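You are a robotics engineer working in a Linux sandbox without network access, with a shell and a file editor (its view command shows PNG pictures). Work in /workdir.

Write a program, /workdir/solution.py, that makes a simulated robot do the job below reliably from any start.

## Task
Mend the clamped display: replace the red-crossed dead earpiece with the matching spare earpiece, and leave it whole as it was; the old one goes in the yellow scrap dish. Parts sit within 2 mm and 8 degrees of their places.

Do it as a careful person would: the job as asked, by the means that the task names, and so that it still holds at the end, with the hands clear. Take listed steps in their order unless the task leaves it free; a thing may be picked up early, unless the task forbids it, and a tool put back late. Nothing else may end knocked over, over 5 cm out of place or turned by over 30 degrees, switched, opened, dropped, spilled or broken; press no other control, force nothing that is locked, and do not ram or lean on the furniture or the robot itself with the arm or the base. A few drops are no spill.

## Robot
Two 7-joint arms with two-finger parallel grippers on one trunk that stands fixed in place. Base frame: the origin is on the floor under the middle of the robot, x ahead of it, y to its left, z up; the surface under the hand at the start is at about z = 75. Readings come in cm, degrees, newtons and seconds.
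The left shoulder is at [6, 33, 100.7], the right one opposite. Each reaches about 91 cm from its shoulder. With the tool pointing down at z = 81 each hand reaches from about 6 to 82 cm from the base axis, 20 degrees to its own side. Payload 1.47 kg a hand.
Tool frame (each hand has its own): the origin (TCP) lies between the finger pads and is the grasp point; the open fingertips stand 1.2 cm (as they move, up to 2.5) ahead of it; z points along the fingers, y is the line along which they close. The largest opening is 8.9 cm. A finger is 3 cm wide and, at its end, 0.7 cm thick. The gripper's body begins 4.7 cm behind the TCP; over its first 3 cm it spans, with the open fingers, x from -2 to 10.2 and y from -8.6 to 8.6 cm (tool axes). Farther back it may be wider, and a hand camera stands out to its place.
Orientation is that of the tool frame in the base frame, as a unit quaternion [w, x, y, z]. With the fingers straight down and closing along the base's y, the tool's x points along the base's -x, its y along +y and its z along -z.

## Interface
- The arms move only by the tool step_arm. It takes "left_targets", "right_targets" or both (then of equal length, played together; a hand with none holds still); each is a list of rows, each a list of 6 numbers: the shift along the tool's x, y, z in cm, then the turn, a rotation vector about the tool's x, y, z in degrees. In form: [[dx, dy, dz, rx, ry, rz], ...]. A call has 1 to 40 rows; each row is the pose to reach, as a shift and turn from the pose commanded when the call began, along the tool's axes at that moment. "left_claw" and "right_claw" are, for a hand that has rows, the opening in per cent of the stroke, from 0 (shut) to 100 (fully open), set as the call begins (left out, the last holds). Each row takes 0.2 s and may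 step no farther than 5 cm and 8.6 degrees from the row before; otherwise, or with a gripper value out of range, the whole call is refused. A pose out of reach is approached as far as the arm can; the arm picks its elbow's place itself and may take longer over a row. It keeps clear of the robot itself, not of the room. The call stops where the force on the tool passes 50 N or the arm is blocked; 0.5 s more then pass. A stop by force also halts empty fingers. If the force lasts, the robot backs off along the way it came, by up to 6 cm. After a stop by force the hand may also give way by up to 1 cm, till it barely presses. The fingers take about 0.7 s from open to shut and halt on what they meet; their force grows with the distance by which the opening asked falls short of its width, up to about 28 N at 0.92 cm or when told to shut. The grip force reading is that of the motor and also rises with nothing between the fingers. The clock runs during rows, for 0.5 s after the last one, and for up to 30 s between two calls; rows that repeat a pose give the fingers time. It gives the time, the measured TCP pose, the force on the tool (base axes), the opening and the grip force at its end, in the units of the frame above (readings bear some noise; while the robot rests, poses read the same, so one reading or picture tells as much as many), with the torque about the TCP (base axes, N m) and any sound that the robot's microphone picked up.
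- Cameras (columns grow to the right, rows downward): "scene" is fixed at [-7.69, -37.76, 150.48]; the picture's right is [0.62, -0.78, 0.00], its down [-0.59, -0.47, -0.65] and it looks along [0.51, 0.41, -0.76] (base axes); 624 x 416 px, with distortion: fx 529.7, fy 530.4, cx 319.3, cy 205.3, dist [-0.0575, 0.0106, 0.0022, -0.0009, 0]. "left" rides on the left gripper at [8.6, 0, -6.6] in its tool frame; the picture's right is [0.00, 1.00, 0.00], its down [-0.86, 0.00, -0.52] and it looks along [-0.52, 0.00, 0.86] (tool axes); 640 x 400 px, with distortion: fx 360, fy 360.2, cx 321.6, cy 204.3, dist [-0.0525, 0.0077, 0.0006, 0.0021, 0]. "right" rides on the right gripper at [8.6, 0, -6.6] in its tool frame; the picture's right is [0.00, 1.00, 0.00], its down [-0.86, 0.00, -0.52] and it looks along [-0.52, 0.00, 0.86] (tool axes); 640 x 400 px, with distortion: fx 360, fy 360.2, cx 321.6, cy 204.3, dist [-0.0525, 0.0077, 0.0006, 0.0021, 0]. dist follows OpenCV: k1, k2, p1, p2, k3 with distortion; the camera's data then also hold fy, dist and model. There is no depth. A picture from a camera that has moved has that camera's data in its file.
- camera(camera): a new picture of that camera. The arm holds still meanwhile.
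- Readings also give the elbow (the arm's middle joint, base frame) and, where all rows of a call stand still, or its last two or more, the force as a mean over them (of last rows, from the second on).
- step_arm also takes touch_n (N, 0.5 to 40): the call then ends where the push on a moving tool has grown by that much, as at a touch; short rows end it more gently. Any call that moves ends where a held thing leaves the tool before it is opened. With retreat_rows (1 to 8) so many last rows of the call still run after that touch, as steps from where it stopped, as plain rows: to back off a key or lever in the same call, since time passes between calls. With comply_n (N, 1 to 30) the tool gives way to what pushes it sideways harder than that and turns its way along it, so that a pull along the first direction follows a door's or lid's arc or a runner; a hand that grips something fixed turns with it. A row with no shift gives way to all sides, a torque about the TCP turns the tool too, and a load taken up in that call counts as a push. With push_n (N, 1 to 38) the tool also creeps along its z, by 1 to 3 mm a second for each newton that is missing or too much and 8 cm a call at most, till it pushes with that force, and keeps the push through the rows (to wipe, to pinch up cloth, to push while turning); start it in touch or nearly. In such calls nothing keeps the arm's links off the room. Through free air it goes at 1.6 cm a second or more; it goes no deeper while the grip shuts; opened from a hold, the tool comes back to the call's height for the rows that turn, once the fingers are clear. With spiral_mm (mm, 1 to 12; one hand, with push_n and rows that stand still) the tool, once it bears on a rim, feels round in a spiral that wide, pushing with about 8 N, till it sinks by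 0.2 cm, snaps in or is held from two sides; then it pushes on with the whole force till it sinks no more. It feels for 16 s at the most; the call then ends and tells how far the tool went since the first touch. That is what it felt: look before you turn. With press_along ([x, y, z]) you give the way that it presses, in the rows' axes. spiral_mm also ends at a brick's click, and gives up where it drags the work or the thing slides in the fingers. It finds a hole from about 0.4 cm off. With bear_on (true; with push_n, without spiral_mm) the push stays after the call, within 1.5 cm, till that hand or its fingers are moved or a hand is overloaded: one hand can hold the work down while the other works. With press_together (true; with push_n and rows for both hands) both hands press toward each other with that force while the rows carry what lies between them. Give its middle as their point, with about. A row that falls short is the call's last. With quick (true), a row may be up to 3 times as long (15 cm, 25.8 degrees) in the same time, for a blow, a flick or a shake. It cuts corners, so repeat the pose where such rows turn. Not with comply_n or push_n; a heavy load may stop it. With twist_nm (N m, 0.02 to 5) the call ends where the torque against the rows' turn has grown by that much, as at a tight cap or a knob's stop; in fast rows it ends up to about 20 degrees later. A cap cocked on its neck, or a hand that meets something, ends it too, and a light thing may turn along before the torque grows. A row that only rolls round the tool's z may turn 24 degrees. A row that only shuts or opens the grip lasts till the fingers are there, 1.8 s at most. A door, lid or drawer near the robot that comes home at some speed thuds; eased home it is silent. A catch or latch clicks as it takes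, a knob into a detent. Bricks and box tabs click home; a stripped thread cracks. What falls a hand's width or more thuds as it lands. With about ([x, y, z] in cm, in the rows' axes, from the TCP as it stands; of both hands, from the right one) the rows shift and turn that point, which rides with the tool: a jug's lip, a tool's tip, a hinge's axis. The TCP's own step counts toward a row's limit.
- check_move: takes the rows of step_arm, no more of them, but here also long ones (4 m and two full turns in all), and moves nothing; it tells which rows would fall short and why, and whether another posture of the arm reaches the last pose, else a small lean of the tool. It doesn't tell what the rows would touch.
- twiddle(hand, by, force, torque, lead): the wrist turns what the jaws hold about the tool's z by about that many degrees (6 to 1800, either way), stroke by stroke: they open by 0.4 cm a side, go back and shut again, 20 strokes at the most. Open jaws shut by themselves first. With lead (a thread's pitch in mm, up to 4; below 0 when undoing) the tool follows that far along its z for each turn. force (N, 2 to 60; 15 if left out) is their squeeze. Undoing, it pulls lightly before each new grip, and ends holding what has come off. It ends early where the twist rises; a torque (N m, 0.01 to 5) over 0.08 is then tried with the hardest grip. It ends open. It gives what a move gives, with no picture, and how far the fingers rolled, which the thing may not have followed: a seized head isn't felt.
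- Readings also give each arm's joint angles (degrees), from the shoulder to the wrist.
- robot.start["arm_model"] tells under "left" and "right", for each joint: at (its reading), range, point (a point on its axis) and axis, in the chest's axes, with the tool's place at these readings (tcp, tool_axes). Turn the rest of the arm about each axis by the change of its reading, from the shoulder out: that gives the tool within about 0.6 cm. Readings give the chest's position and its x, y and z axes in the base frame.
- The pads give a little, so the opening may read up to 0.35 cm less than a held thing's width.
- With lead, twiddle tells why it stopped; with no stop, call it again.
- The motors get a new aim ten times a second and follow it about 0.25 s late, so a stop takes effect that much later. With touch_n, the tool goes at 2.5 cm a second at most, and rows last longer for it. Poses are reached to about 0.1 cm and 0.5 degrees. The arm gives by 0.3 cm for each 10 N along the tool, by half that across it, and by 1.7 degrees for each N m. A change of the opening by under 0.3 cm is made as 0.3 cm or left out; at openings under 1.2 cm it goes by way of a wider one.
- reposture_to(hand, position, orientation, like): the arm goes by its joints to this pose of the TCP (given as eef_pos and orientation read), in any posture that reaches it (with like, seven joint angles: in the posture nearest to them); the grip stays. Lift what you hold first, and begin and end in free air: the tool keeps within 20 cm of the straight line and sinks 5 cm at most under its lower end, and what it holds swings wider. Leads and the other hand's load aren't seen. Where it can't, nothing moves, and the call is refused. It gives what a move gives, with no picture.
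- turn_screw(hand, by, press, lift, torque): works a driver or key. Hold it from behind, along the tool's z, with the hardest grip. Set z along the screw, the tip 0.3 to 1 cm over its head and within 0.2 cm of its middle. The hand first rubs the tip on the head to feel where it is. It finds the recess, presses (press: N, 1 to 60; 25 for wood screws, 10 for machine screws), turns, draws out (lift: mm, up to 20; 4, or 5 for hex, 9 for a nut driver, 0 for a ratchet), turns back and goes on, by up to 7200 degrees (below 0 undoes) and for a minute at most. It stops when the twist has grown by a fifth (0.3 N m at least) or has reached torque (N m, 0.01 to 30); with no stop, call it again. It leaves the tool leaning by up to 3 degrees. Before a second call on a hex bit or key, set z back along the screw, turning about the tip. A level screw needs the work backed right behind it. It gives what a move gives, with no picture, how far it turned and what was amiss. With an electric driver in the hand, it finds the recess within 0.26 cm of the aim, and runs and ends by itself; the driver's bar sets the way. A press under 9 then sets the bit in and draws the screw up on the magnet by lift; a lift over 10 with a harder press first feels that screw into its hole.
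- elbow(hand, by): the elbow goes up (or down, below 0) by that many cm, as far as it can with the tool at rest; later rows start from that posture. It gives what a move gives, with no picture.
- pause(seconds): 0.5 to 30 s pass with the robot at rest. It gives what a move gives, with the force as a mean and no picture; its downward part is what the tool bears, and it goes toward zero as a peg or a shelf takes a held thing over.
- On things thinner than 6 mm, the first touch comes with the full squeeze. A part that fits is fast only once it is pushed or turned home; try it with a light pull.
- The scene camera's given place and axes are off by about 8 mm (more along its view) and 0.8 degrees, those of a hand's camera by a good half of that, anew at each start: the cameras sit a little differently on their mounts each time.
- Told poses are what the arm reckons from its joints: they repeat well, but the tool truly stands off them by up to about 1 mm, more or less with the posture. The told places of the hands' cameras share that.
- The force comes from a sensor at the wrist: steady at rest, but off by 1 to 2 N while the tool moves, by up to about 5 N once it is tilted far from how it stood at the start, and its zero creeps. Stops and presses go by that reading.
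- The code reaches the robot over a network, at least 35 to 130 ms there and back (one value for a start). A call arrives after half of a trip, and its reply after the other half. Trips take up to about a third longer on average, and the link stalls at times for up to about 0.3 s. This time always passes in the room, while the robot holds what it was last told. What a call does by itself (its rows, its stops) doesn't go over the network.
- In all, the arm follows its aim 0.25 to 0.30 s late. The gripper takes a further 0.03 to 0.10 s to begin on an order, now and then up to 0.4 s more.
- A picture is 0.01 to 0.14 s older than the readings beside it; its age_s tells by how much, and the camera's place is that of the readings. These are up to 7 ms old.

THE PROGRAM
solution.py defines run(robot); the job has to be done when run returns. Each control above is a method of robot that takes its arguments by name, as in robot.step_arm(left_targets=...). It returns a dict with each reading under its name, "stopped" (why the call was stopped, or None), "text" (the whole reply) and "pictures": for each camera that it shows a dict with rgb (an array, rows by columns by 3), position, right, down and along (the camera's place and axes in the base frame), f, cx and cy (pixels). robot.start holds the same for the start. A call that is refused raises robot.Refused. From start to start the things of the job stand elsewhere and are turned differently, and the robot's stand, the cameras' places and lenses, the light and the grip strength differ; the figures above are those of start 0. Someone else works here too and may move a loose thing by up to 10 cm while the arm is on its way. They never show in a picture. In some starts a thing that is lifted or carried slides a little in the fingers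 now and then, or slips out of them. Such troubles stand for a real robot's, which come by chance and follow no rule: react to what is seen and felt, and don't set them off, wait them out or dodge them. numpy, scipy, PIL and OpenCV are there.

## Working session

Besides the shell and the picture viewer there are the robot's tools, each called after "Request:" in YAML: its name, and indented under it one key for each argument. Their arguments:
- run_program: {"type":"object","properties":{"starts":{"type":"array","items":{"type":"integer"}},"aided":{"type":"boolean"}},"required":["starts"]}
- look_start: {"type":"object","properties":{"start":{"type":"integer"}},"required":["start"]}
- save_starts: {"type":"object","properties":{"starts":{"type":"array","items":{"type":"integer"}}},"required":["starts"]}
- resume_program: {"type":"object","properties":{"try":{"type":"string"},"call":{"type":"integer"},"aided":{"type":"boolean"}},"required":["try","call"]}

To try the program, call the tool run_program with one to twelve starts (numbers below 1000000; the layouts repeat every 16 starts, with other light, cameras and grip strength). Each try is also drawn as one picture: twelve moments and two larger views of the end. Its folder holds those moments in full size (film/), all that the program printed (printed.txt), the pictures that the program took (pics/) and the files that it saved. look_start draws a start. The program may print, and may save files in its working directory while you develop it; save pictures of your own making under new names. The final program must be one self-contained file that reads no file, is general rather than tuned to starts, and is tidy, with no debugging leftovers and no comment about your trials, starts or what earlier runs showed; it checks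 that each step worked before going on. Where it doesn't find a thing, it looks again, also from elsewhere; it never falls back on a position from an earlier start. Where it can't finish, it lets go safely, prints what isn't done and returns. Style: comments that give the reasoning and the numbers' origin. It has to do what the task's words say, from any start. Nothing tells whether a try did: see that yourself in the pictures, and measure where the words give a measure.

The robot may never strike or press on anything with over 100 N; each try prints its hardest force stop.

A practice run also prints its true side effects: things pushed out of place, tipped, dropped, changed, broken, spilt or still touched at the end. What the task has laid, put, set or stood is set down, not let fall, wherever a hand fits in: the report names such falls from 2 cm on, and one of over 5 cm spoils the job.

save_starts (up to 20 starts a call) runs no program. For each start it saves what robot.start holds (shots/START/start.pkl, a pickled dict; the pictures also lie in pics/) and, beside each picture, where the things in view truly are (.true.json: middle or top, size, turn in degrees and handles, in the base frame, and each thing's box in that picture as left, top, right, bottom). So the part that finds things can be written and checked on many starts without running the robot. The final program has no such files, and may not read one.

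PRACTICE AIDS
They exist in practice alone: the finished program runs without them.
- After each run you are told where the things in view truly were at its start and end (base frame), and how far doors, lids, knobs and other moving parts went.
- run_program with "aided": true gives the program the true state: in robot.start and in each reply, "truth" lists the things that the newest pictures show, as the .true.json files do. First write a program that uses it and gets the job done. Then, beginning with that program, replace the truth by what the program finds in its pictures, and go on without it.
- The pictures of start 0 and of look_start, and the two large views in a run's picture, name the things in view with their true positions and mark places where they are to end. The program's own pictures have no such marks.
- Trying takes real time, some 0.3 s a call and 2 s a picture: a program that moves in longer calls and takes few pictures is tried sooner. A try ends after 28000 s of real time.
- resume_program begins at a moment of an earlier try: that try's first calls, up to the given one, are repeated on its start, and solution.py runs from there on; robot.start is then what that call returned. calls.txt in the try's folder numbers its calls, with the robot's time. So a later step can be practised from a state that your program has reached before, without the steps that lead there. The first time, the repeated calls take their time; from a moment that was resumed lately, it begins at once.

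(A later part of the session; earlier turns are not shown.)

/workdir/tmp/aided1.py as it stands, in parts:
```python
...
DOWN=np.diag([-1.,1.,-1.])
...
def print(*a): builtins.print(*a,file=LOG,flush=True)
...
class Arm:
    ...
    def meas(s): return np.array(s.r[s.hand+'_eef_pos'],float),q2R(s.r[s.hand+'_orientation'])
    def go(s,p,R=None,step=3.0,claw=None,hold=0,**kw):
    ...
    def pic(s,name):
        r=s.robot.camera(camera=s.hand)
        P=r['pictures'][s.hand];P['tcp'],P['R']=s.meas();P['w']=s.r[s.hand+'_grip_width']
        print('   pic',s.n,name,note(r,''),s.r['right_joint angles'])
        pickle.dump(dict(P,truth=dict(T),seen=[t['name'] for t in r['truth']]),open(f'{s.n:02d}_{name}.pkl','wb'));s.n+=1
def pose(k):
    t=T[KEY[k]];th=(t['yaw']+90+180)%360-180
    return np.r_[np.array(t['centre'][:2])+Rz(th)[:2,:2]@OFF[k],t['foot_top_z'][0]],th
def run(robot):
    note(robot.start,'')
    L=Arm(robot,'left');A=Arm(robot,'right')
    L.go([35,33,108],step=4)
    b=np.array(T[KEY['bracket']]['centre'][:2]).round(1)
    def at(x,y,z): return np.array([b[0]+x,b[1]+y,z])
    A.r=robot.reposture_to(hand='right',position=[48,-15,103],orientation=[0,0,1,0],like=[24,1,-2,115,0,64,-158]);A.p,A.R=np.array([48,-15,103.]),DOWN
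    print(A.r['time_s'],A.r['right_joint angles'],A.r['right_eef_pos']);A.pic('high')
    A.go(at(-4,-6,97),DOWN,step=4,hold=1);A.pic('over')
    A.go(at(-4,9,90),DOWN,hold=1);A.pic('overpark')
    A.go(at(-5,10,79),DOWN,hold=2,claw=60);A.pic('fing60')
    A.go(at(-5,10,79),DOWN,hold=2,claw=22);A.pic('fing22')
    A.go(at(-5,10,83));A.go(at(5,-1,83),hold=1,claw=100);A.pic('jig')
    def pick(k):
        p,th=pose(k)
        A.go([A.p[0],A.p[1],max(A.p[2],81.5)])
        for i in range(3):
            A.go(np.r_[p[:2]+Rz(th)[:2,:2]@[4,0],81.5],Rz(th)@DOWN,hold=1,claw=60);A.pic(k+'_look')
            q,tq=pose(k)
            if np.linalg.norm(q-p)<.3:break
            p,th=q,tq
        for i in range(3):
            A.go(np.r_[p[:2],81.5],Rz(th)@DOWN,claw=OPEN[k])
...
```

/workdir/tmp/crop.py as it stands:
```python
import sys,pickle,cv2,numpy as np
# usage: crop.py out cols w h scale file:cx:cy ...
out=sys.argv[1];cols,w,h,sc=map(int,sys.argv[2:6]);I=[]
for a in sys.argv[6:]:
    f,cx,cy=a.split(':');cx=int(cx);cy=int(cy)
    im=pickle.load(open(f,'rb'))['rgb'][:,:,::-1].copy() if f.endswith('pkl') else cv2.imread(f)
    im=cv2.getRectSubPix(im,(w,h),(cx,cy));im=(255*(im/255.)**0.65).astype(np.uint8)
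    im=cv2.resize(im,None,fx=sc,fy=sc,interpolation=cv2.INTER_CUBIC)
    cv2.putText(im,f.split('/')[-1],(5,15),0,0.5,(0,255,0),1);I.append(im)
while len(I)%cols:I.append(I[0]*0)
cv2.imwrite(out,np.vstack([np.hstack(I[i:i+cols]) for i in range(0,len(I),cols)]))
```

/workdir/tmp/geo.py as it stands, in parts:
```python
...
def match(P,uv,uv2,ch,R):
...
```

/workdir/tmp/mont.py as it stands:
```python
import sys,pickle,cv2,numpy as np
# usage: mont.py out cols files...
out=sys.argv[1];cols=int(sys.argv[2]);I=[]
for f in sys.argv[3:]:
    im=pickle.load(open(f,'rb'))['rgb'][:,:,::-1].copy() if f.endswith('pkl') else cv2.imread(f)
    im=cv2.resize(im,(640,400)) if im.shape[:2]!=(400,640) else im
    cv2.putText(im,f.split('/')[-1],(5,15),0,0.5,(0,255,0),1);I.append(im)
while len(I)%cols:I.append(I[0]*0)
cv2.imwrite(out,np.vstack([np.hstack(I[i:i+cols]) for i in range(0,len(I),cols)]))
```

```bash
cd /workdir; f(){ sed 's/"right joints allow[^"]*",* *//' | cut -c1-260; }; sed -n 105,146p runs/013_start4/log.txt | f; echo; sed -n 36,86p runs/013_start13/log.txt | f; echo; sed -n 68,80p runs/013_start10/log.txt | f;  sed -n 92,133p runs/013_start9/log.txt | f
```

```text
111.0 [40.7  8.1 81.5] -> [-0.02  0.02  0.  ] F [-0.2, -0.3, -0.1] w 1.84 0.0 [] []
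112.0 [40.7  8.1 78.7] -> [ 0.01  0.01 -0.06] F [0.3, -0.3, 0.4] w 1.84 0.1 [] []
   pic 33 camera_hover [] [35.2, 28.2, 15.6, 112.1, -11.2, 41.1, -122.5]
115.0 [40.7   8.1  77.58] -> [0.05 0.   0.01] F [0.2, -0.4, 0.4] w 1.84 0.1 [] []
116.2 [40.7   8.1  77.58] -> [0.05 0.01 0.02] F [0.3, -0.2, 0.1] w 0.87 19.9 [] []
   pic 34 camera_grip [] [35.4, 29.5, 15.3, 112.1, -11.8, 39.8, -122.1]
117.7 [40.7   8.1  78.58] -> [0.01 0.03 0.02] F [0.1, 0.0, -0.2] w 0.87 19.7 [] ['selfie camer [42.3, 8.2, 76.3] y-90 t0']
118.7 [40.7  8.1 80.6] -> [ 0.02  0.02 -0.02] F [0.1, 0.0, -0.1] w 0.87 20.2 [] ['selfie camer [42.4, 8.2, 78.3] y-90 t0']
   pic 35 camera_lift [] [36.1, 25.8, 14.8, 111.8, -9.4, 43.5, -123.7]
119.8 [40.7 -3.  80.6] -> [ 0.04  5.44 -0.04] F [0.0, -0.2, -0.1] w 0.32 0.0 ['stopped in row 4 (right hand): the held thing left the tool; the commanded pose is now the measured one'] ['selfie camer [39.6, 6.2, 75.3] y-90 t180']
   pic 36 camera_slipped [] [30.9, 19.2, 15.0, 122.1, -7.8, 39.5, -128.8]
RETRY camera
121.6 [40.74  2.44 85.  ] -> [ 0.01  0.   -0.02] F [0.0, 0.0, 0.0] w 5.36 0.0 [] []
   pic 37 camera_lost [] [29.9, 14.3, 16.3, 120.3, -5.7, 46.1, -130.3]
122.5 [40.74  2.44 85.  ] -> [ 0.01  0.   -0.02] F [0.2, -0.4, 0.0] w 5.36 0.0 [] []
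123.6 [41.9  6.2 81.5] -> [-0.02 -0.04 -0.1 ] F [0.1, -0.2, 0.1] w 5.36 0.0 [] []
   pic 38 camera_look [] [32.8, 23.9, 15.8, 113.2, -9.4, 44.0, -126.0]
124.8 [37.9  6.2 81.5] -> [ 0.01  0.   -0.01] F [-0.1, -0.1, 0.2] w 1.77 0.0 [] []
125.8 [37.9  6.2 78.7] -> [-0.02  0.04 -0.01] F [0.0, -0.3, 0.1] w 1.77 0.1 [] []
   pic 39 camera_hover [] [34.7, 23.2, 16.7, 120.0, -10.8, 38.1, -121.4]
128.9 [37.9   6.2  77.58] -> [-0.06  0.01 -0.04] F [0.1, -0.1, 0.0] w 1.77 0.0 [] []
130.6 [37.9   6.2  77.58] -> [-0.06  0.02 -0.01] F [0.3, -0.2, 0.2] w 0.23 0.1 [] []
   pic 40 camera_grip [] [34.9, 24.7, 16.3, 120.2, -11.6, 36.6, -120.8]
132.1 [37.9   6.2  78.58] -> [-0.04  0.   -0.03] F [0.2, 0.0, 0.0] w 0.23 0.0 [] []
133.1 [37.9  6.2 80.6] -> [-0.02  0.05  0.01] F [0.4, -0.2, 0.0] w 0.23 0.0 [] []
   pic 41 camera_lift [] [33.8, 20.9, 17.8, 119.7, -9.8, 40.7, -122.0]
RETRY camera
134.3 [37.9  6.2 85. ] -> [-0.02  0.03  0.  ] F [0.1, 0.1, -0.3] w 5.36 0.1 [] []
   pic 42 camera_lost [] [32.5, 16.1, 19.3, 118.2, -7.4, 46.8, -123.8]
135.2 [37.9  6.2 85. ] -> [-0.04  0.03 -0.02] F [0.1, 0.0, -0.2] w 5.36 0.1 [] []
136.4 [42.    6.26 81.5 ] -> [ 0.   -0.04  0.01] F [-0.2, -0.3, -0.2] w 5.36 0.0 [] []
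   pic 43 camera_look [] [31.5, 24.2, 17.1, 113.0, -10.1, 44.2, -124.6]
137.4 [38.    6.33 81.5 ] -> [ 0.02  0.02 -0.03] F [-0.2, -0.2, 0.1] w 1.77 0.1 [] []
138.4 [38.    6.33 78.7 ] -> [-0.06  0.02 -0.05] F [0.1, 0.1, 0.1] w 1.77 0.1 [] []
   pic 44 camera_hover [] [35.7, 23.3, 15.6, 119.8, -10.1, 38.1, -120.9]
142.0 [38.    6.33 77.58] -> [-0.03  0.   -0.04] F [-0.1, 0.1, 0.7] w 1.77 0.2 ['stopped in row 12 the force on the t'] []
143.7 [38.    6.33 77.54] -> [ 0.03 -0.03  0.14] F [0.5, 0.0, 1.6] w 0.0 5.8 [] ['selfie camer [39.7, 6.5, 75.3] y-92 t180']
   pic 45 camera_grip [] [35.9, 24.6, 15.2, 119.9, -10.9, 36.6, -120.4]
144.4 [38.    6.33 78.54] -> [-0.04  0.01 -0.73] F [-0.2, -0.2, -0.1] w 0.0 4.5 ['stopped in row 2 (right hand): the held thing left the tool; the commanded pose is now the measured one'] []
145.4 [37.96  6.34 80.6 ] -> [ 0.02 -0.02  0.02] F [0.0, -0.2, 0.0] w 0.39 0.0 [] []
   pic 46 camera_lift ['selfie camer [39.7, 6.8, 75.3] y-111 t180'] [34.9, 21.0, 16.6, 119.5, -9.3, 40.6, -121.4]
RETRY camera

42.3 [44.7 -8.  81.5] -> [-0.01  0.    0.01] F [0.3, 0.2, 0.0] w 5.31 0.1 [] []
   pic 12 camera_look [] [15.3, 12.5, 17.7, 129.7, -6.0, 38.6, -142.8]
43.5 [40.7 -8.  81.5] -> [-0.04 -0.02 -0.06] F [0.3, 0.1, 0.0] w 1.79 0.2 [] []
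44.5 [40.7 -8.  80.4] -> [0.03 0.   0.  ] F [0.2, 0.2, 0.2] w 1.79 0.1 [] []
   pic 13 camera_hover [] [16.2, 8.9, 19.3, 137.1, -5.0, 34.8, -140.6]
47.4 [40.7  -8.   79.36] -> [ 0.01 -0.01  0.08] F [0.2, 0.3, 0.0] w 1.79 0.2 [] []
48.8 [40.7  -8.   79.36] -> [ 0.09 -0.01  0.26] F [0.0, -0.3, 4.1] w 0.0 20.8 [] []
   pic 14 camera_grip [] [16.4, 10.1, 19.0, 137.3, -6.1, 33.2, -139.8]
50.0 [40.7  -8.   80.62] -> [ 0.04 -0.02 -0.48] F [0.2, 0.2, 0.1] w 0.4 0.1 ['stopped in row 4 (right hand): the held thing left the tool; the commanded pose is now the measured one'] []
51.0 [40.74 -8.02 80.6 ] -> [-0.03  0.   -0.03] F [0.1, 0.2, -0.1] w 0.4 0.0 [] []
   pic 15 camera_lift [] [16.1, 8.5, 19.4, 137.1, -5.0, 35.0, -140.6]
RETRY camera
52.4 [40.74 -8.02 85.  ] -> [-0.03  0.    0.03] F [0.3, 0.2, -0.1] w 5.36 0.1 [] []
   pic 16 camera_lost [] [15.5, 2.4, 20.3, 135.4, -1.2, 42.5, -143.3]
53.3 [40.74 -8.02 85.  ] -> [-0.04  0.    0.  ] F [0.2, 0.2, 0.0] w 5.36 0.0 [] []
54.5 [44.7 -8.  81.5] -> [ 0.   -0.01 -0.04] F [0.1, 0.2, 0.2] w 5.36 0.0 [] []
   pic 17 camera_look [] [14.7, 12.7, 18.2, 129.6, -6.3, 38.6, -142.5]
55.7 [40.7 -8.  81.5] -> [0.01 0.   0.03] F [0.1, 0.0, 0.1] w 1.76 0.1 [] []
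56.7 [40.7 -8.  80.4] -> [0.   0.   0.02] F [0.2, 0.3, 0.0] w 1.76 0.1 [] []
   pic 18 camera_hover [] [15.6, 8.8, 19.9, 137.1, -5.2, 34.9, -140.4]
59.6 [40.7  -8.   79.36] -> [ 0.    0.03 -0.03] F [0.2, 0.0, 0.2] w 1.76 0.1 [] []
60.8 [40.7  -8.   79.36] -> [ 0.01  0.01 -0.02] F [0.1, -0.1, 0.1] w 0.88 20.2 ['heard: pop'] []
   pic 19 camera_grip [] [15.8, 10.5, 19.5, 137.3, -6.4, 33.1, -139.5]
62.4 [40.7  -8.   80.36] -> [ 0.01 -0.05  0.02] F [0.4, 0.2, 0.0] w 0.88 20.3 [] ['selfie camer [42.4, -8.0, 78.1] y-90 t0']
63.4 [40.7 -8.  80.6] -> [-0.01 -0.03 -0.03] F [0.3, 0.3, -0.1] w 0.88 20.1 [] ['selfie camer [42.4, -8.0, 78.3] y-90 t0']
   pic 20 camera_lift [] [15.5, 8.6, 20.0, 137.1, -5.1, 35.1, -140.5]
65.3 [40.7  3.  80.6] -> [0.03 0.03 0.01] F [0.2, 0.0, -0.1] w 0.88 19.8 [] ['selfie camer [42.4, 3.1, 78.3] y-90 t0']
66.3 [40.7  3.  78.5] -> [-0.05  0.05 -0.04] F [0.3, 0.1, 0.2] w 0.88 20.3 [] ['selfie camer [42.4, 3.1, 76.2] y-90 t0']
   pic 21 camera_held [] [25.5, 23.2, 21.0, 121.5, -13.5, 37.3, -124.3]
   in hand [ 0.05  0.05 -2.56] 0.0 0
70.8 [40.7  3.  77.3] -> [0.04 0.02 0.3 ] F [0.3, 0.0, 0.4] w 0.88 20.1 ['stopped in row 19 the force on the t'] ['selfie camer [42.4, 3.1, 75.3] y-90 t0']
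72.0 [40.7  3.  77.6] -> [0.04 0.02 0.  ] F [0.4, -0.1, 0.1] w 1.79 0.0 [] []
73.0 [40.7  3.  78.9] -> [-0.03  0.    0.  ] F [0.4, 0.2, -0.1] w 1.79 0.1 [] []
   pic 22 camera_put [] [25.1, 22.6, 21.4, 121.5, -13.3, 37.8, -124.5]
74.2 [40.7  3.  84. ] -> [-0.05 -0.02  0.  ] F [0.3, 0.0, -0.1] w 1.79 0.0 [] []
77.6 [ 39.03 -31.36  88.  ] -> [-0.04 -0.03 -0.14] F [0.2, 0.3, 0.0] w 1.79 0.1 [] []
   pic 23 dish [] [8.0, -20.1, -5.4, 152.6, -2.1, 47.3, -175.6]
80.1 [43.2 -8.  84. ] -> [0.03 0.05 0.  ] F [0.1, 0.1, -0.1] w 1.79 0.3 [] []
81.0 [43.2 -8.  84. ] -> [0.02 0.01 0.03] F [0.1, 0.2, -0.2] w 1.79 0.1 [] []
82.2 [47.86 -8.   81.5 ] -> [ 0.   -0.04 -0.05] F [0.1, 0.3, 0.0] w 5.31 0.0 [] []
   pic 24 dead_look [] [20.9, 16.3, 10.1, 124.0, -4.3, 39.9, -146.1]
83.3 [43.86 -8.   81.5 ] -> [-0.01  0.03  0.  ] F [0.0, -0.1, 0.0] w 1.92 0.0 [] []
84.3 [43.86 -8.   80.4 ] -> [0.01 0.04 0.  ] F [0.0, 0.2, -0.1] w 1.92 0.1 [] []
   pic 25 dead_hover [] [21.9, 12.5, 11.4, 131.7, -4.1, 35.9, -143.5]
87.2 [43.86 -8.   79.36] -> [ 0.04  0.05 -0.02] F [0.1, 0.1, 0.0] w 1.92 0.0 [] []
89.0 [43.86 -8.   79.36] -> [0.08 0.02 0.17] F [-0.2, -0.9, 4.2] w 0.56 0.3 [] []
   pic 26 dead_grip [] [22.1, 13.9, 11.3, 131.7, -5.1, 34.8, -143.0]
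90.5 [43.86 -8.   80.36] -> [ 0.03  0.03 -0.05] F [0.1, 0.1, 0.0] w 0.56 0.0 [] []
91.5 [43.86 -8.   80.6 ] -> [-0.01  0.02 -0.02] F [0.0, 0.0, -0.2] w 0.56 0.1 [] []
   pic 27 dead_lift [] [21.8, 12.3, 11.6, 131.6, -4.4, 36.4, -143.5]
RETRY dead

76.4 [43.86 -8.   80.36] -> [-0.02  0.01 -0.03] F [-0.2, 0.0, 0.3] w 1.2 18.0 [] ['red-crossed  [44.5, -9.0, 77.9] y-90 t0']
77.4 [43.86 -8.   80.6 ] -> [ 0.02 -0.02 -0.02] F [-0.1, 0.1, 0.3] w 1.2 18.8 [] ['red-crossed  [44.5, -9.0, 78.1] y-90 t0']
   pic 22 dead_lift [] [15.0, 12.7, 18.4, 131.5, -7.0, 36.7, -141.4]
78.9 [ 37.69 -28.42  80.6 ] -> [ 3.79 12.48  0.04] F [0.0, 0.6, 0.1] w 0.44 0.0 ['stopped in row 5 (right hand): the held thing left the tool; the commanded pose is now the measured one'] ['red-crossed  [43.5, -12.4, 76.9] y-81 t0']
   pic 23 dead_slipped [] [7.8, 2.5, 17.7, 144.6, -1.5, 32.7, -163.0]
RETRY dead
80.2 [ 41.48 -15.94  85.  ] -> [-0.04  0.   -0.02] F [0.0, 0.0, 0.2] w 5.33 0.0 [] []
   pic 24 dead_lost [] [8.0, -4.1, 17.7, 142.7, 1.9, 40.9, -165.4]
81.0 [ 41.48 -15.94  85.  ] -> [-0.03  0.   -0.02] F [0.1, 0.2, 0.2] w 5.33 0.1 [] []
82.4 [ 46.76 -10.87  81.5 ] -> [-0.05 -0.01 -0.07] F [-0.4, -0.1, 0.2] w 5.33 0.0 [] []
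   pic 25 dead_look [] [10.3, 13.2, 18.3, 129.0, -6.4, 38.8, -156.0]
83.5 [ 42.81 -11.5   81.5 ] -> [ 0.04 -0.06 -0.04] F [-0.2, 0.1, 0.3] w 1.92 0.1 [] []
84.5 [ 42.81 -11.5   80.4 ] -> [-0.04 -0.   -0.01] F [-0.1, 0.1, 0.1] w 1.92 0.1 [] []
99.6 [48.85 -3.   80.23] -> [0.   0.01 0.  ] F [-0.2, 0.2, 0.2] w 1.21 18.7 [] ['matching spa [49.4, -3.8, 77.9] y-90 t2']
   pic 29 spare_held [] [-12.4, 35.6, 51.9, 113.5, -36.9, 49.2, -119.9]
   in hand [ 0.01  0.09 -2.63] 0.0 2
100.7 [48.84 -3.   80.23] -> [0.02 0.01 0.02] F [-0.3, 0.1, 0.2] w 1.21 18.4 [] []
104.7 [48.84 -3.   79.03] -> [0.01 0.05 0.33] F [-0.1, 0.0, 0.7] w 1.21 18.2 ['stopped in row 17 the force on the t'] ['matching spa [49.4, -3.8, 77.1] y-90 t2']
105.9 [48.84 -3.   79.36] -> [0.01 0.05 0.  ] F [-0.3, 0.0, 0.0] w 1.93 0.1 [] ['matching spa [49.4, -3.8, 76.9] y-90 t6']
106.9 [48.84 -3.   80.66] -> [-0.03  0.   -0.02] F [-0.2, 0.3, 0.0] w 1.93 0.1 [] []
   pic 30 spare_put [] [-12.7, 35.1, 52.3, 113.6, -36.4, 49.5, -120.2]
108.2 [53.2 -3.  81.5] -> [-0.03 -0.07  0.  ] F [-0.3, 0.1, 0.1] w 5.33 0.1 [] []
   pic 31 spare_seated [] [-10.3, 39.5, 50.0, 104.1, -36.6, 54.3, -123.9]
109.1 [53.2 -3.  81.5] -> [-0.02 -0.05 -0.01] F [-0.2, 0.0, 0.0] w 5.33 0.0 [] []
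110.7 [49.7  8.1 81.5] -> [-0.01  0.09  0.  ] F [-0.4, 0.2, -0.2] w 5.33 0.0 [] []
   pic 32 camera_look [] [6.6, 46.0, 47.5, 92.3, -37.9, 59.2, -114.2]
111.8 [45.7  8.1 81.5] -> [ 0.02 -0.01  0.04] F [-0.2, 0.1, 0.0] w 1.84 0.1 [] ['selfie camer [44.9, 13.4, 75.3] y-90 t0']
112.8 [45.7  8.1 78.7] -> [-0.04  0.   -0.03] F [0.0, 0.0, -0.2] w 1.84 0.1 [] ['selfie camer [44.4, 14.6, 75.3] y-90 t0']
   pic 33 camera_hover [] [6.4, 44.0, 47.1, 101.2, -39.5, 52.9, -109.2]
113.7 [45.7  8.1 81.5] -> [-0.01 -0.04 -0.05] F [-0.5, 0.1, -0.1] w 1.84 0.1 [] []
114.9 [42.7 14.6 81.5] -> [ 0.06 -0.03  0.02] F [0.0, 0.1, 0.1] w 1.84 0.0 [] []
115.9 [42.7 14.6 78.7] -> [-0.02 -0.01  0.02] F [-0.3, 0.1, 0.1] w 1.84 0.0 [] []
   pic 34 camera_hover [] [16.8, 48.4, 45.6, 92.7, -39.7, 56.4, -104.1]
119.0 [42.7  14.6  77.58] -> [ 0.05 -0.03 -0.02] F [-0.1, 0.2, 0.0] w 1.84 0.0 [] []
120.2 [42.7  14.6  77.58] -> [-0.03  0.05 -0.02] F [-0.2, 0.1, 0.0] w 0.92 20.1 [] []
   pic 35 camera_grip [] [17.3, 49.5, 44.8, 92.7, -40.4, 55.3, -103.7]
121.7 [42.7  14.6  78.58] -> [-0.01  0.01  0.01] F [-0.3, 0.4, -0.2] w 0.92 21.1 [] ['selfie camer [44.4, 14.7, 76.3] y-90 t2']
122.7 [42.7 14.6 80.6] -> [-0.01 -0.03  0.02] F [-0.1, 0.3, 0.1] w 0.92 20.5 [] ['selfie camer [44.4, 14.6, 78.4] y-90 t2']
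   pic 36 camera_lift [] [16.1, 46.5, 46.7, 92.6, -38.3, 58.1, -104.9]
125.2 [45.7 -3.  80.6] -> [-0.04  0.01 -0.06] F [-0.2, -0.1, 0.2] w 0.92 20.4 [] ['selfie camer [47.4, -2.9, 78.3] y-90 t2']
126.2 [45.7  -3.   80.23] -> [ 0.    0.04 -0.01] F [0.0, 0.2, 0.0] w 0.92 21.0 [] ['selfie camer [47.4, -2.9, 77.9] y-90 t2']
   pic 37 camera_held [] [-13.7, 31.4, 53.5, 119.8, -35.3, 46.2, -118.2]
   in hand [-0.    0.06 -2.62] 0.0 2
127.2 [45.7  -3.   80.23] -> [-0.01  0.04  0.  ] F [-0.1, 0.2, -0.1] w 0.92 20.6 [] []
130.5 [45.7  -3.   79.03] -> [-0.   -0.06  0.48] F [-0.3, -0.2, 0.0] w 0.92 20.7 ['stopped in row 13 the force on the t'] ['selfie camer [47.4, -3.0, 77.2] y-90 t2']
131.7 [45.7  -3.   79.51] -> [-0.01 -0.07  0.11] F [-0.2, 0.3, 0.0] w 1.8 0.1 [] []
132.7 [45.7  -3.   80.81] -> [-0.05 -0.04  0.13] F [-0.2, 0.1, 0.2] w 1.8 0.1 [] []
   pic 38 camera_put [] [-14.5, 30.5, 54.5, 119.8, -34.2, 46.9, -118.9]
134.0 [45.7 -3.  80.7] -> [ 0.   -0.02  0.09] F [0.0, 0.2, 0.0] w 0.0 21.8 [] []
138.6 [45.7 -3.  79.3] -> [ 0.02 -0.04  0.54] F [-0.3, -0.1, 0.4] w 0.0 21.5 ['stopped in row 20 the force on the t'] []
140.8 [45.7  -3.   79.84] -> [ 0.03  0.06 -0.13] F [-7.4, -7.2, 20.5] w 0.0 21.8 ['heard: snap'] []
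141.8 [45.7 -3.  81.5] -> [-0.01  0.02 -0.19] F [-0.2, 0.0, -0.1] w 0.0 21.3 ['heard: pop'] []
142.9 [49.7 -3.  81.5] -> [ 0.03 -0.02 -0.16] F [-0.2, 0.3, 0.1] w 5.33 0.0 ['heard: snap'] ['selfie camer [47.4, -3.0, 77.1] y-91 t0']
   pic 39 camera_pressed [] [-12.1, 34.9, 51.6, 111.8, -35.3, 50.6, -121.8]
143.8 [49.7 -3.  81.5] -> [ 0.01 -0.03 -0.16] F [-0.1, 0.2, 0.1] w 5.33 0.2 [] []
```

```bash
cd /workdir; python tmp/mont.py tmp/a.png 3 runs/013_start{3,6,7}/*_fing60.pkl runs/013_start{8,12,14}/*_jig.pkl runs/013_start4/36*.pkl runs/013_start4/38*.pkl runs/013_start10/25*.pkl; grep -A1 dead_hover runs/013_start13/log.txt | cut -c1-100;  grep -B1 dead_grip runs/013_start*/log.txt | grep -- '->' | cut -c1-130
```

```text
   pic 25 dead_hover [] [21.9, 12.5, 11.4, 131.7, -4.1, 35.9, -143.5]
87.2 [43.86 -8.   79.36] -> [ 0.04  0.05 -0.02] F [0.1, 0.1, 0.0] w 1.92 0.0 ["right joints allow a 
--
   pic 30 dead_hover [] [21.1, 12.5, 12.3, 131.7, -4.9, 36.1, -142.6]
100.0 [43.86 -8.   79.36] -> [ 0.01  0.06 -0.06] F [0.2, 0.1, 0.1] w 1.92 0.1 ["right joints allow a
--
   pic 35 dead_hover [] [19.8, 12.6, 13.3, 131.6, -4.4, 36.1, -143.7]
112.4 [43.96 -8.   79.36] -> [ 0.02 -0.12 -0.02] F [0.1, 0.0, 0.2] w 1.92 0.0 ["right joints allow a
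runs/013_start10/log.txt-75.0 [43.86 -8.   79.36] -> [-0.02 -0.02  0.03] F [-0.1, 0.2, 0.3] w 1.2 18.2 ["right joints allow a turn
runs/013_start10/log.txt-89.1 [ 42.81 -11.5   79.36] -> [-0.04  0.01 -0.02] F [-0.1, -0.1, 0.4] w 1.2 18.1 ["right joints allow a 
runs/013_start11/log.txt-73.1 [63.86 -3.   79.36] -> [0.01 0.   0.01] F [0.1, -0.1, 1.3] w 1.19 18.7 ["right joints allow a turn a
runs/013_start12/log.txt-69.2 [48.86 -3.   79.36] -> [0.   0.03 0.01] F [-0.2, -0.1, 0.2] w 1.22 19.5 ["right joints allow a turn 
runs/013_start13/log.txt-89.0 [43.86 -8.   79.36] -> [0.08 0.02 0.17] F [-0.2, -0.9, 4.2] w 0.56 0.3 ["right joints allow a turn a
runs/013_start13/log.txt-101.2 [43.86 -8.   79.36] -> [ 0.05 -0.15  0.26] F [-2.0, -4.5, 6.4] w 0.56 4.0 ["right joints allow a tu
runs/013_start13/log.txt-113.6 [43.96 -8.   79.36] -> [ 0.05 -0.05  0.15] F [-0.1, -0.2, 3.3] w 0.45 0.2 ["right joints allow a tu
runs/013_start14/log.txt-74.9 [48.86 -3.   79.36] -> [-0.03  0.02  0.  ] F [0.0, 0.7, 0.9] w 1.21 19.1 ["right joints allow a turn
runs/013_start15/log.txt-73.5 [48.86 -3.   79.36] -> [0.   0.03 0.09] F [0.5, 1.1, 1.3] w 1.19 18.6 ["right joints allow a turn ab
runs/013_start3/log.txt-68.3 [43.86 -3.   79.36] -> [-0.01  0.01  0.05] F [-0.2, -0.1, 0.1] w 1.19 18.8 ["right joints allow a tur
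runs/013_start4/log.txt-70.3 [43.86 -3.   79.36] -> [ 0.05 -0.04  0.02] F [0.7, -2.0, 1.4] w 1.2 18.0 ["right joints allow a turn 
runs/013_start6/log.txt-71.2 [53.86 -3.   79.36] -> [-0.01 -0.01  0.  ] F [0.0, 0.0, 1.0] w 1.2 18.4 ["right joints allow a turn a
runs/013_start7/log.txt-69.8 [53.96 -3.   79.36] -> [ 0.02 -0.03 -0.01] F [-0.3, -0.3, 0.1] w 1.22 16.0 ["right joints allow a tur
runs/013_start8/log.txt-73.9 [53.86 -3.   79.36] -> [0.01 0.02 0.02] F [-0.2, 0.2, 0.5] w 1.18 23.1 ["right joints allow a turn ab
runs/013_start9/log.txt-70.6 [48.86 -3.   79.36] -> [-0.03 -0.06  0.01] F [-1.6, -2.4, 0.9] w 1.21 16.9 ["right joints allow a tur
```

View /workdir/tmp/a.png

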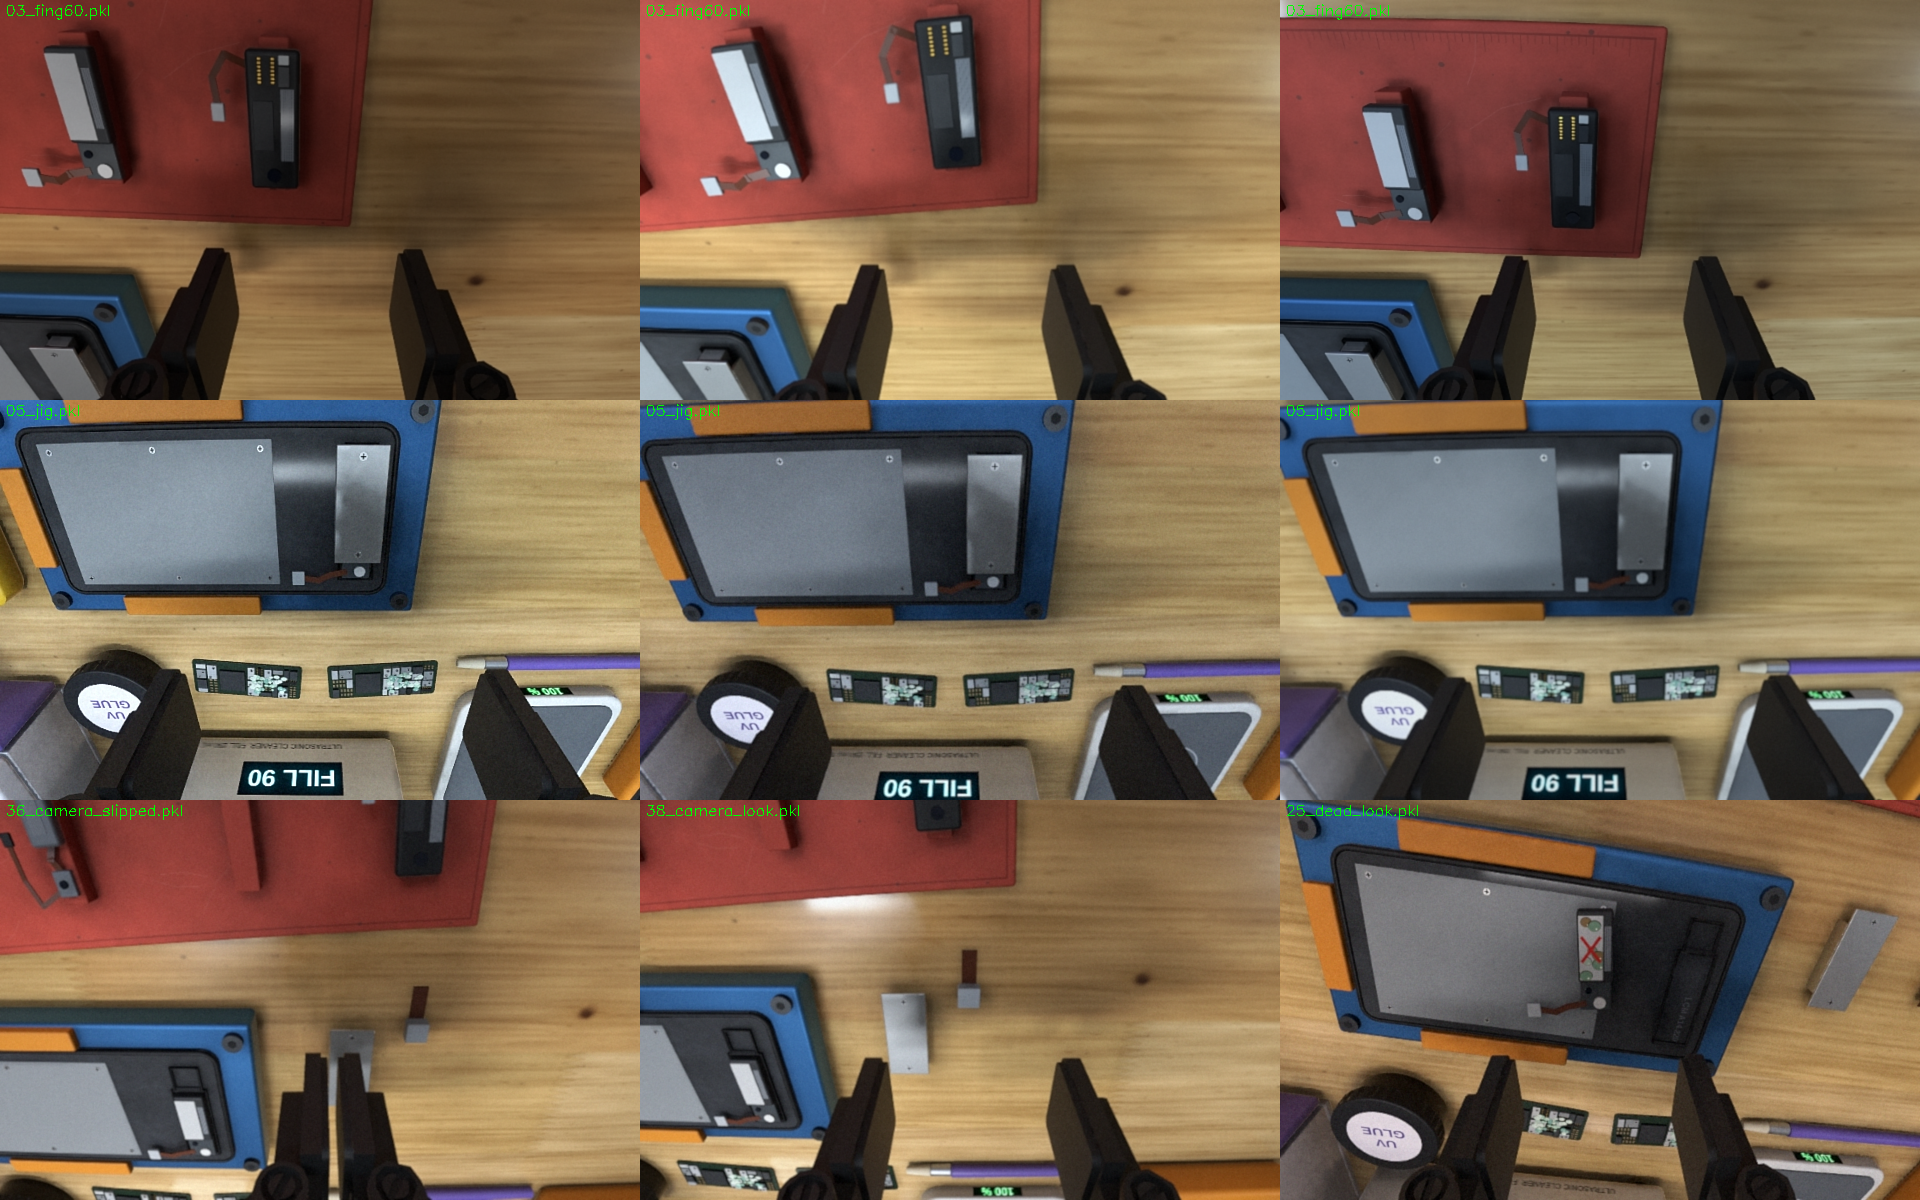

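```bash
cd /workdir; python - <<'E'
import re,glob
for d in sorted(glob.glob('runs/01[13]_start*')):
    out=[]
    for l in open(d+'/log.txt'):
        m=re.match(r'[\d.]+ \[(.*?)\] -> \[(.*?)\] F \[(.*?)\]',l)
        if m and 'the force on the t' in l:
            p=[float(v) for v in m[1].split()];e=[float(v) for v in m[2].split()]
            out.append('%.2f(%.1f)'%(p[2]+e[2],float(m[3].split(',')[2])))
    print(d[5:],*out)
E
python tmp/crop.py tmp/a.png 4 160 130 3 runs/013_start13/25*.pkl:320:310 runs/013_start13/26*.pkl:320:310 runs/013_start13/31*.pkl:320:310 runs/013_start13/14*.pkl:320:310 runs/013_start12/2[0-9]_dead_grip.pkl:320:310 runs/013_start12/2*dead_lift.pkl:320:310 runs/013_start12/*spare_held.pkl:320:310 runs/013_start12/14*.pkl:320:310 2>&1 | tail -1; ls runs/013_start12
```

```text
011_start1 77.59(0.3) 77.65(0.4) 78.05(1.5) 79.39(0.3) 79.45(1.3) 79.87(0.2) 79.49(0.2) 80.00(0.4)
011_start11
011_start2 77.65(0.4) 77.66(0.9) 78.08(0.2) 79.37(0.5) 79.40(0.3) 79.86(0.3) 79.44(1.1) 80.01(0.4)
011_start5 77.64(0.3) 77.61(0.5) 77.96(0.6) 79.37(0.6) 79.38(0.5) 79.87(0.9) 79.39(0.1) 80.02(0.3)
013_start10 77.63(0.2) 77.58(1.0) 78.04(1.6) 79.34(0.2) 79.56(0.2) 79.86(0.5) 79.45(0.3) 80.01(1.0)
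013_start11 77.61(1.0) 77.65(0.7) 78.05(0.6) 79.35(0.6) 79.44(0.6) 79.86(0.7) 79.35(0.5) 80.01(0.8)
013_start12 77.62(0.3) 77.60(0.6) 78.05(0.3) 79.37(0.3) 79.39(0.8) 79.84(0.8) 79.66(0.0) 80.00(0.5)
013_start13 77.64(0.8) 77.60(0.4)
013_start14 77.64(1.0) 77.64(0.7) 78.04(1.3) 79.37(1.0) 79.36(1.0) 79.88(0.8) 79.36(1.1) 80.02(1.5)
013_start15 77.64(0.1) 77.67(0.5) 78.10(0.9) 79.46(0.2) 79.58(-0.1) 79.91(0.4) 79.41(0.2) 80.06(0.0)
013_start3 77.62(0.4) 77.69(0.2) 78.07(0.6) 79.38(0.4) 79.41(0.6) 79.89(0.6) 79.41(0.5) 80.03(0.9)
013_start4 77.65(0.2) 77.63(0.5) 78.03(1.4) 79.39(0.6) 77.54(0.7)
013_start6 77.63(0.1) 77.62(0.5) 78.04(0.5) 79.37(0.4) 79.40(0.3) 79.87(0.4) 79.40(0.6) 80.03(0.5)
013_start7 77.62(0.4) 77.65(0.5) 78.04(0.3) 79.35(-0.3) 79.62(-0.3) 79.85(0.2) 79.36(0.5) 79.99(0.7)
013_start8 77.62(0.3) 77.62(0.4) 78.07(0.3) 79.39(0.4) 79.41(0.7) 79.87(0.2) 79.54(0.0) 80.04(0.9)
013_start9 77.63(0.5) 77.62(1.1) 78.05(0.5) 79.36(0.7) 79.51(0.0) 79.84(0.4) 79.46(-0.5) 79.98(0.4)
FileNotFoundError: [Errno 2] No such file or directory: 'runs/013_start13/25*.pkl'
00_high.pkl
01_over.pkl
02_overpark.pkl
03_fing60.pkl
04_fing22.pkl
05_jig.pkl
06_bracket_look.pkl
07_bracket_hover.pkl
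08_bracket_grip.pkl
09_bracket_lift.pkl
10_bracket_held.pkl
11_bracket_put.pkl
12_camera_look.pkl
13_camera_hover.pkl
14_camera_grip.pkl
15_camera_lift.pkl
16_camera_held.pkl
17_camera_put.pkl
18_dish.pkl
19_dead_look.pkl
20_dead_hover.pkl
21_dead_grip.pkl
22_dead_lift.pkl
23_dead_held.pkl
24_dead_put.pkl
25_spare_look.pkl
26_spare_hover.pkl
27_spare_grip.pkl
28_spare_lift.pkl
29_spare_held.pkl
30_spare_put.pkl
31_spare_seated.pkl
32_camera_look.pkl
33_camera_hover.pkl
34_camera_grip.pkl
35_camera_lift.pkl
36_camera_held.pkl
37_camera_put.pkl
38_camera_pressed.pkl
39_bracket_look.pkl
40_bracket_hover.pkl
41_bracket_grip.pkl
42_bracket_lift.pkl
43_bracket_held.pkl
44_bracket_put.pkl
45_bracket_pressed.pkl
46_end.pkl
calls.txt
film
film.png
log.txt
pics
printed.txt
solution.py
```

```bash
cd /workdir; sed -i 's/f,cx,cy=a.split(.:.);/f,cx,cy=a.split(":");f=sorted(__import__("glob").glob(f))[0];/' tmp/crop.py; python tmp/crop.py tmp/a.png 4 160 150 3 'runs/013_start13/25*.pkl:320:310' 'runs/013_start13/26*.pkl:320:310' 'runs/013_start13/31*.pkl:320:310' 'runs/013_start13/14*.pkl:320:310' 'runs/013_start12/21*.pkl:320:310' 'runs/013_start12/22*.pkl:320:310' 'runs/013_start12/29*.pkl:320:310' 'runs/013_start12/14*.pkl:320:310'; grep -h "dead_grip\|camera_grip" -B1 runs/013_start13/log.txt | cut -c1-100
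```

```text
48.8 [40.7  -8.   79.36] -> [ 0.09 -0.01  0.26] F [0.0, -0.3, 4.1] w 0.0 20.8 ["right joints allow a
   pic 14 camera_grip [] [16.4, 10.1, 19.0, 137.3, -6.1, 33.2, -139.8]
--
60.8 [40.7  -8.   79.36] -> [ 0.01  0.01 -0.02] F [0.1, -0.1, 0.1] w 0.88 20.2 ["right joints allow 
   pic 19 camera_grip [] [15.8, 10.5, 19.5, 137.3, -6.4, 33.1, -139.5]
--
89.0 [43.86 -8.   79.36] -> [0.08 0.02 0.17] F [-0.2, -0.9, 4.2] w 0.56 0.3 ["right joints allow a t
   pic 26 dead_grip [] [22.1, 13.9, 11.3, 131.7, -5.1, 34.8, -143.0]
--
101.2 [43.86 -8.   79.36] -> [ 0.05 -0.15  0.26] F [-2.0, -4.5, 6.4] w 0.56 4.0 ["right joints allow
   pic 31 dead_grip [] [21.2, 13.7, 12.1, 131.8, -5.5, 35.0, -142.3]
--
113.6 [43.96 -8.   79.36] -> [ 0.05 -0.05  0.15] F [-0.1, -0.2, 3.3] w 0.45 0.2 ["right joints allow
   pic 36 dead_grip [] [19.9, 14.0, 13.1, 131.7, -5.1, 34.7, -143.2]
```

View /workdir/tmp/a.png

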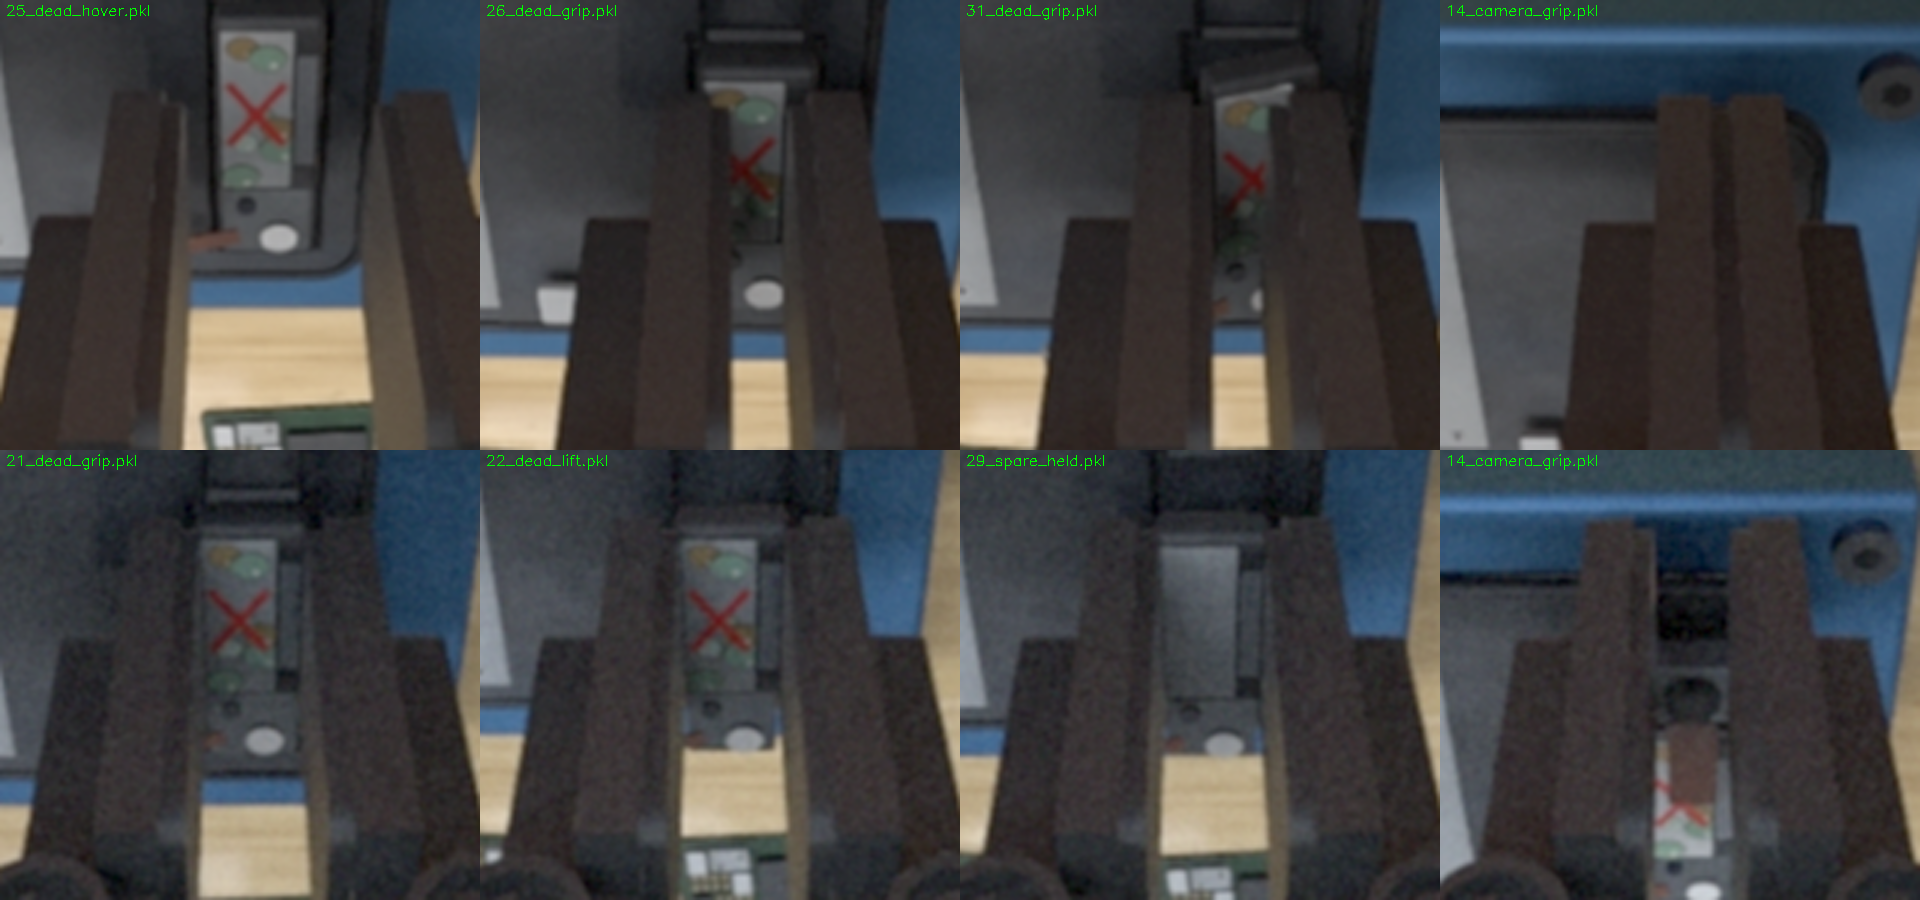

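```bash
cd /workdir; grep -n "" runs/013_start13/calls.txt | sed -n 76,86p; python - <<'E'
s=open('tmp/aided1.py').read()
s=s[:s.index('def run(robot)')]
open('tmp/aidlib.py','w').write(s)
s+='''
def run(robot):
    A=Arm(robot,'right');A.R=DOWN;A.pic('a')
    for cl,op in ((11,20),(9,20),(12,17),(6,22)):
      for z in (79.36,79.42,79.48,79.54,79.6):
        p,th=pose('dead')
        A.go([43.86,-8,80.3],claw=op,hold=1)
        A.go([43.86,-8,z],step=.2,hold=1)
        z1=A.meas()[0][2]
        A.go(A.p,claw=cl,hold=1);r=A.r
        A.go([43.86,-8,z+.7],hold=1);r2=A.r
        builtins.print(cl,op,z1,r['right_grip_width'],r['right_grip_force'],r['right_force'],'lift',r2['right_grip_width'],[t['centre']+[t['tilt']] for t in r2['truth'] if 'dead' in t['name']])
        A.go([43.86,-8,z],step=.2,hold=1);A.go(A.p,claw=op,hold=1)
        if r2['right_grip_width']<1.12:break
'''
open('solution.py','w').write(s)
E
```

```text
76:76 84.4 s camera
77:77 87.2 s step_arm
78:78 89.0 s step_arm
79:79 89.1 s camera
80:80 90.5 s step_arm
81:81 91.5 s step_arm
82:82 91.6 s camera
83:83 92.8 s step_arm
84:84 92.9 s camera
85:85 93.8 s step_arm
86:86 95.0 s step_arm
```

Request:
resume_program:
  try: "013_start13"
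  call: 76
  aided: true

```text
start 13: the program ran to its end; ended at 134 s after 37 calls; force stops 0; side effects: none; picture: runs/014_start13/film.png
truly, at the start (base frame, cm): matching spare earpiece middle [33.2, -6.9, 76.2], turned -91.0 degrees; earpiece bracket middle [43.2, -8.0, 77.1], turned -90.0 degrees; red-crossed dead earpiece middle [44.4, -9.0, 76.9], turned -90.0 degrees; yellow scrap dish top [36.8, -32.2, 75.4], turned -76.0 degrees; test button middle [54.5, 12.5, 77.3], slid to -0.0 (shut 0.0, open 0.2); glue brush middle [52.0, 3.8, 75.4], turned -90.0 degrees; speaker tester middle [57.5, 15.5, 76.3], turned -90.0 degrees; curing button middle [57.0, -34.0, 81.3], slid to -0.0 (shut 0.0, open 0.2); broad spare earpiece middle [33.1, -1.2, 76.2], turned -91.0 degrees; charging pad middle [59.5, 3.2, 75.5], turned -90.0 degrees; logic board middle [53.5, -6.0, 75.1], turned -86.0 degrees; heat dial middle [55.3, 26.4, 77.9], turned to 0.0 degrees (shut 0.0, open 180.0); yellow scrap dish middle [36.8, -32.2, 75.8], turned -76.0 degrees; cleaner lid middle [63.3, -13.5, 86.7], turned to -0.0 degrees (shut 0.0, open 105.0); red spares mat middle [33.0, -8.7, 75.5], turned -91.0 degrees; narrow spare earpiece middle [33.2, -11.9, 76.2], turned -91.0 degrees
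truly, at the end (base frame, cm): matching spare earpiece middle [33.2, -6.9, 76.2], turned -91.0 degrees; selfie camera middle [42.4, 3.1, 75.3], turned -90.0 degrees; earpiece bracket middle [42.2, -1.4, 75.4], turned -90.0 degrees; red-crossed dead earpiece middle [44.4, -9.0, 76.9], turned -90.0 degrees; yellow scrap dish top [36.8, -32.2, 75.4], turned -76.0 degrees; logic board middle [53.5, -6.0, 75.1], turned -86.0 degrees; red spares mat middle [33.0, -8.7, 75.5], turned -91.0 degrees; logic board middle [53.5, -13.5, 75.1], turned -95.0 degrees; narrow spare earpiece middle [33.2, -11.9, 76.2], turned -91.0 degrees; broad spare earpiece middle [33.1, -1.2, 76.2], turned -91.0 degrees; glue brush middle [52.0, 3.8, 75.4], turned -90.0 degrees; glue pot lid middle [53.8, -20.3, 76.6], turned -90.0 degrees; ultraviolet glue pot middle [53.8, -20.3, 75.9], turned -90.0 degrees; cleaner start button middle [57.6, -18.5, 78.3], slid to -0.0 (shut 0.0, open 0.2); charging pad middle [59.5, 3.2, 75.5], turned -90.0 degrees; ultrasonic cleaner middle [63.5, -13.5, 80.7], turned -90.0 degrees
truly, parts that move: test button slides from 0 (shut) to 2 (open) mm: -0 at the start, -0 to -0 on the way, -0 at the end; curing button slides from 0 (shut) to 2 (open) mm: -0 at the start, -0 to -0 on the way, -0 at the end; heat dial turns from 0 (shut) to 180 (open) degrees: 0 at the start, 0 to 0 on the way, 0 at the end; cleaner lid turns from 0 (shut) to 105 (open) degrees: -0 at the start, -0 to -0 on the way, -0 at the end; curing drawer slides from 0 (shut) to 150 (open) mm: 0 at the start, 0 to 0 on the way, 0 at the end; cleaner start button slides from 0 (shut) to 2 (open) mm: -0 at the start, -0 to -0 on the way, -0 at the end; heating plate switch turns from -9 (shut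) to 9 (open) degrees: -9 at the start, -9 to -9 on the way, -9 at the end
11 20 79.36 0.99 0.0 [0.6, 0.6, 3.5] lift 0.99 [[44.5, -9.0, 76.9, 0]]
9 20 79.36 0.8 0.0 [-0.1, 0.6, 3.4] lift 0.8 [[44.4, -9.0, 76.9, 0]]
12 17 79.35 1.12 0.0 [0.2, 0.2, 1.7] lift 1.12 [[44.4, -9.0, 76.9, 0]]
12 17 79.41 1.12 0.0 [0.2, 0.0, 0.6] lift 1.12 [[44.5, -9.0, 76.9, 0]]
12 17 79.46 0.99 0.0 [0.2, -0.2, 0.6] lift 0.99 [[44.4, -9.0, 76.9, 0]]
6 22 79.35 0.45 0.1 [0.2, -0.4, 2.9] lift 0.45 [[44.4, -9.0, 76.9, 0]]
```

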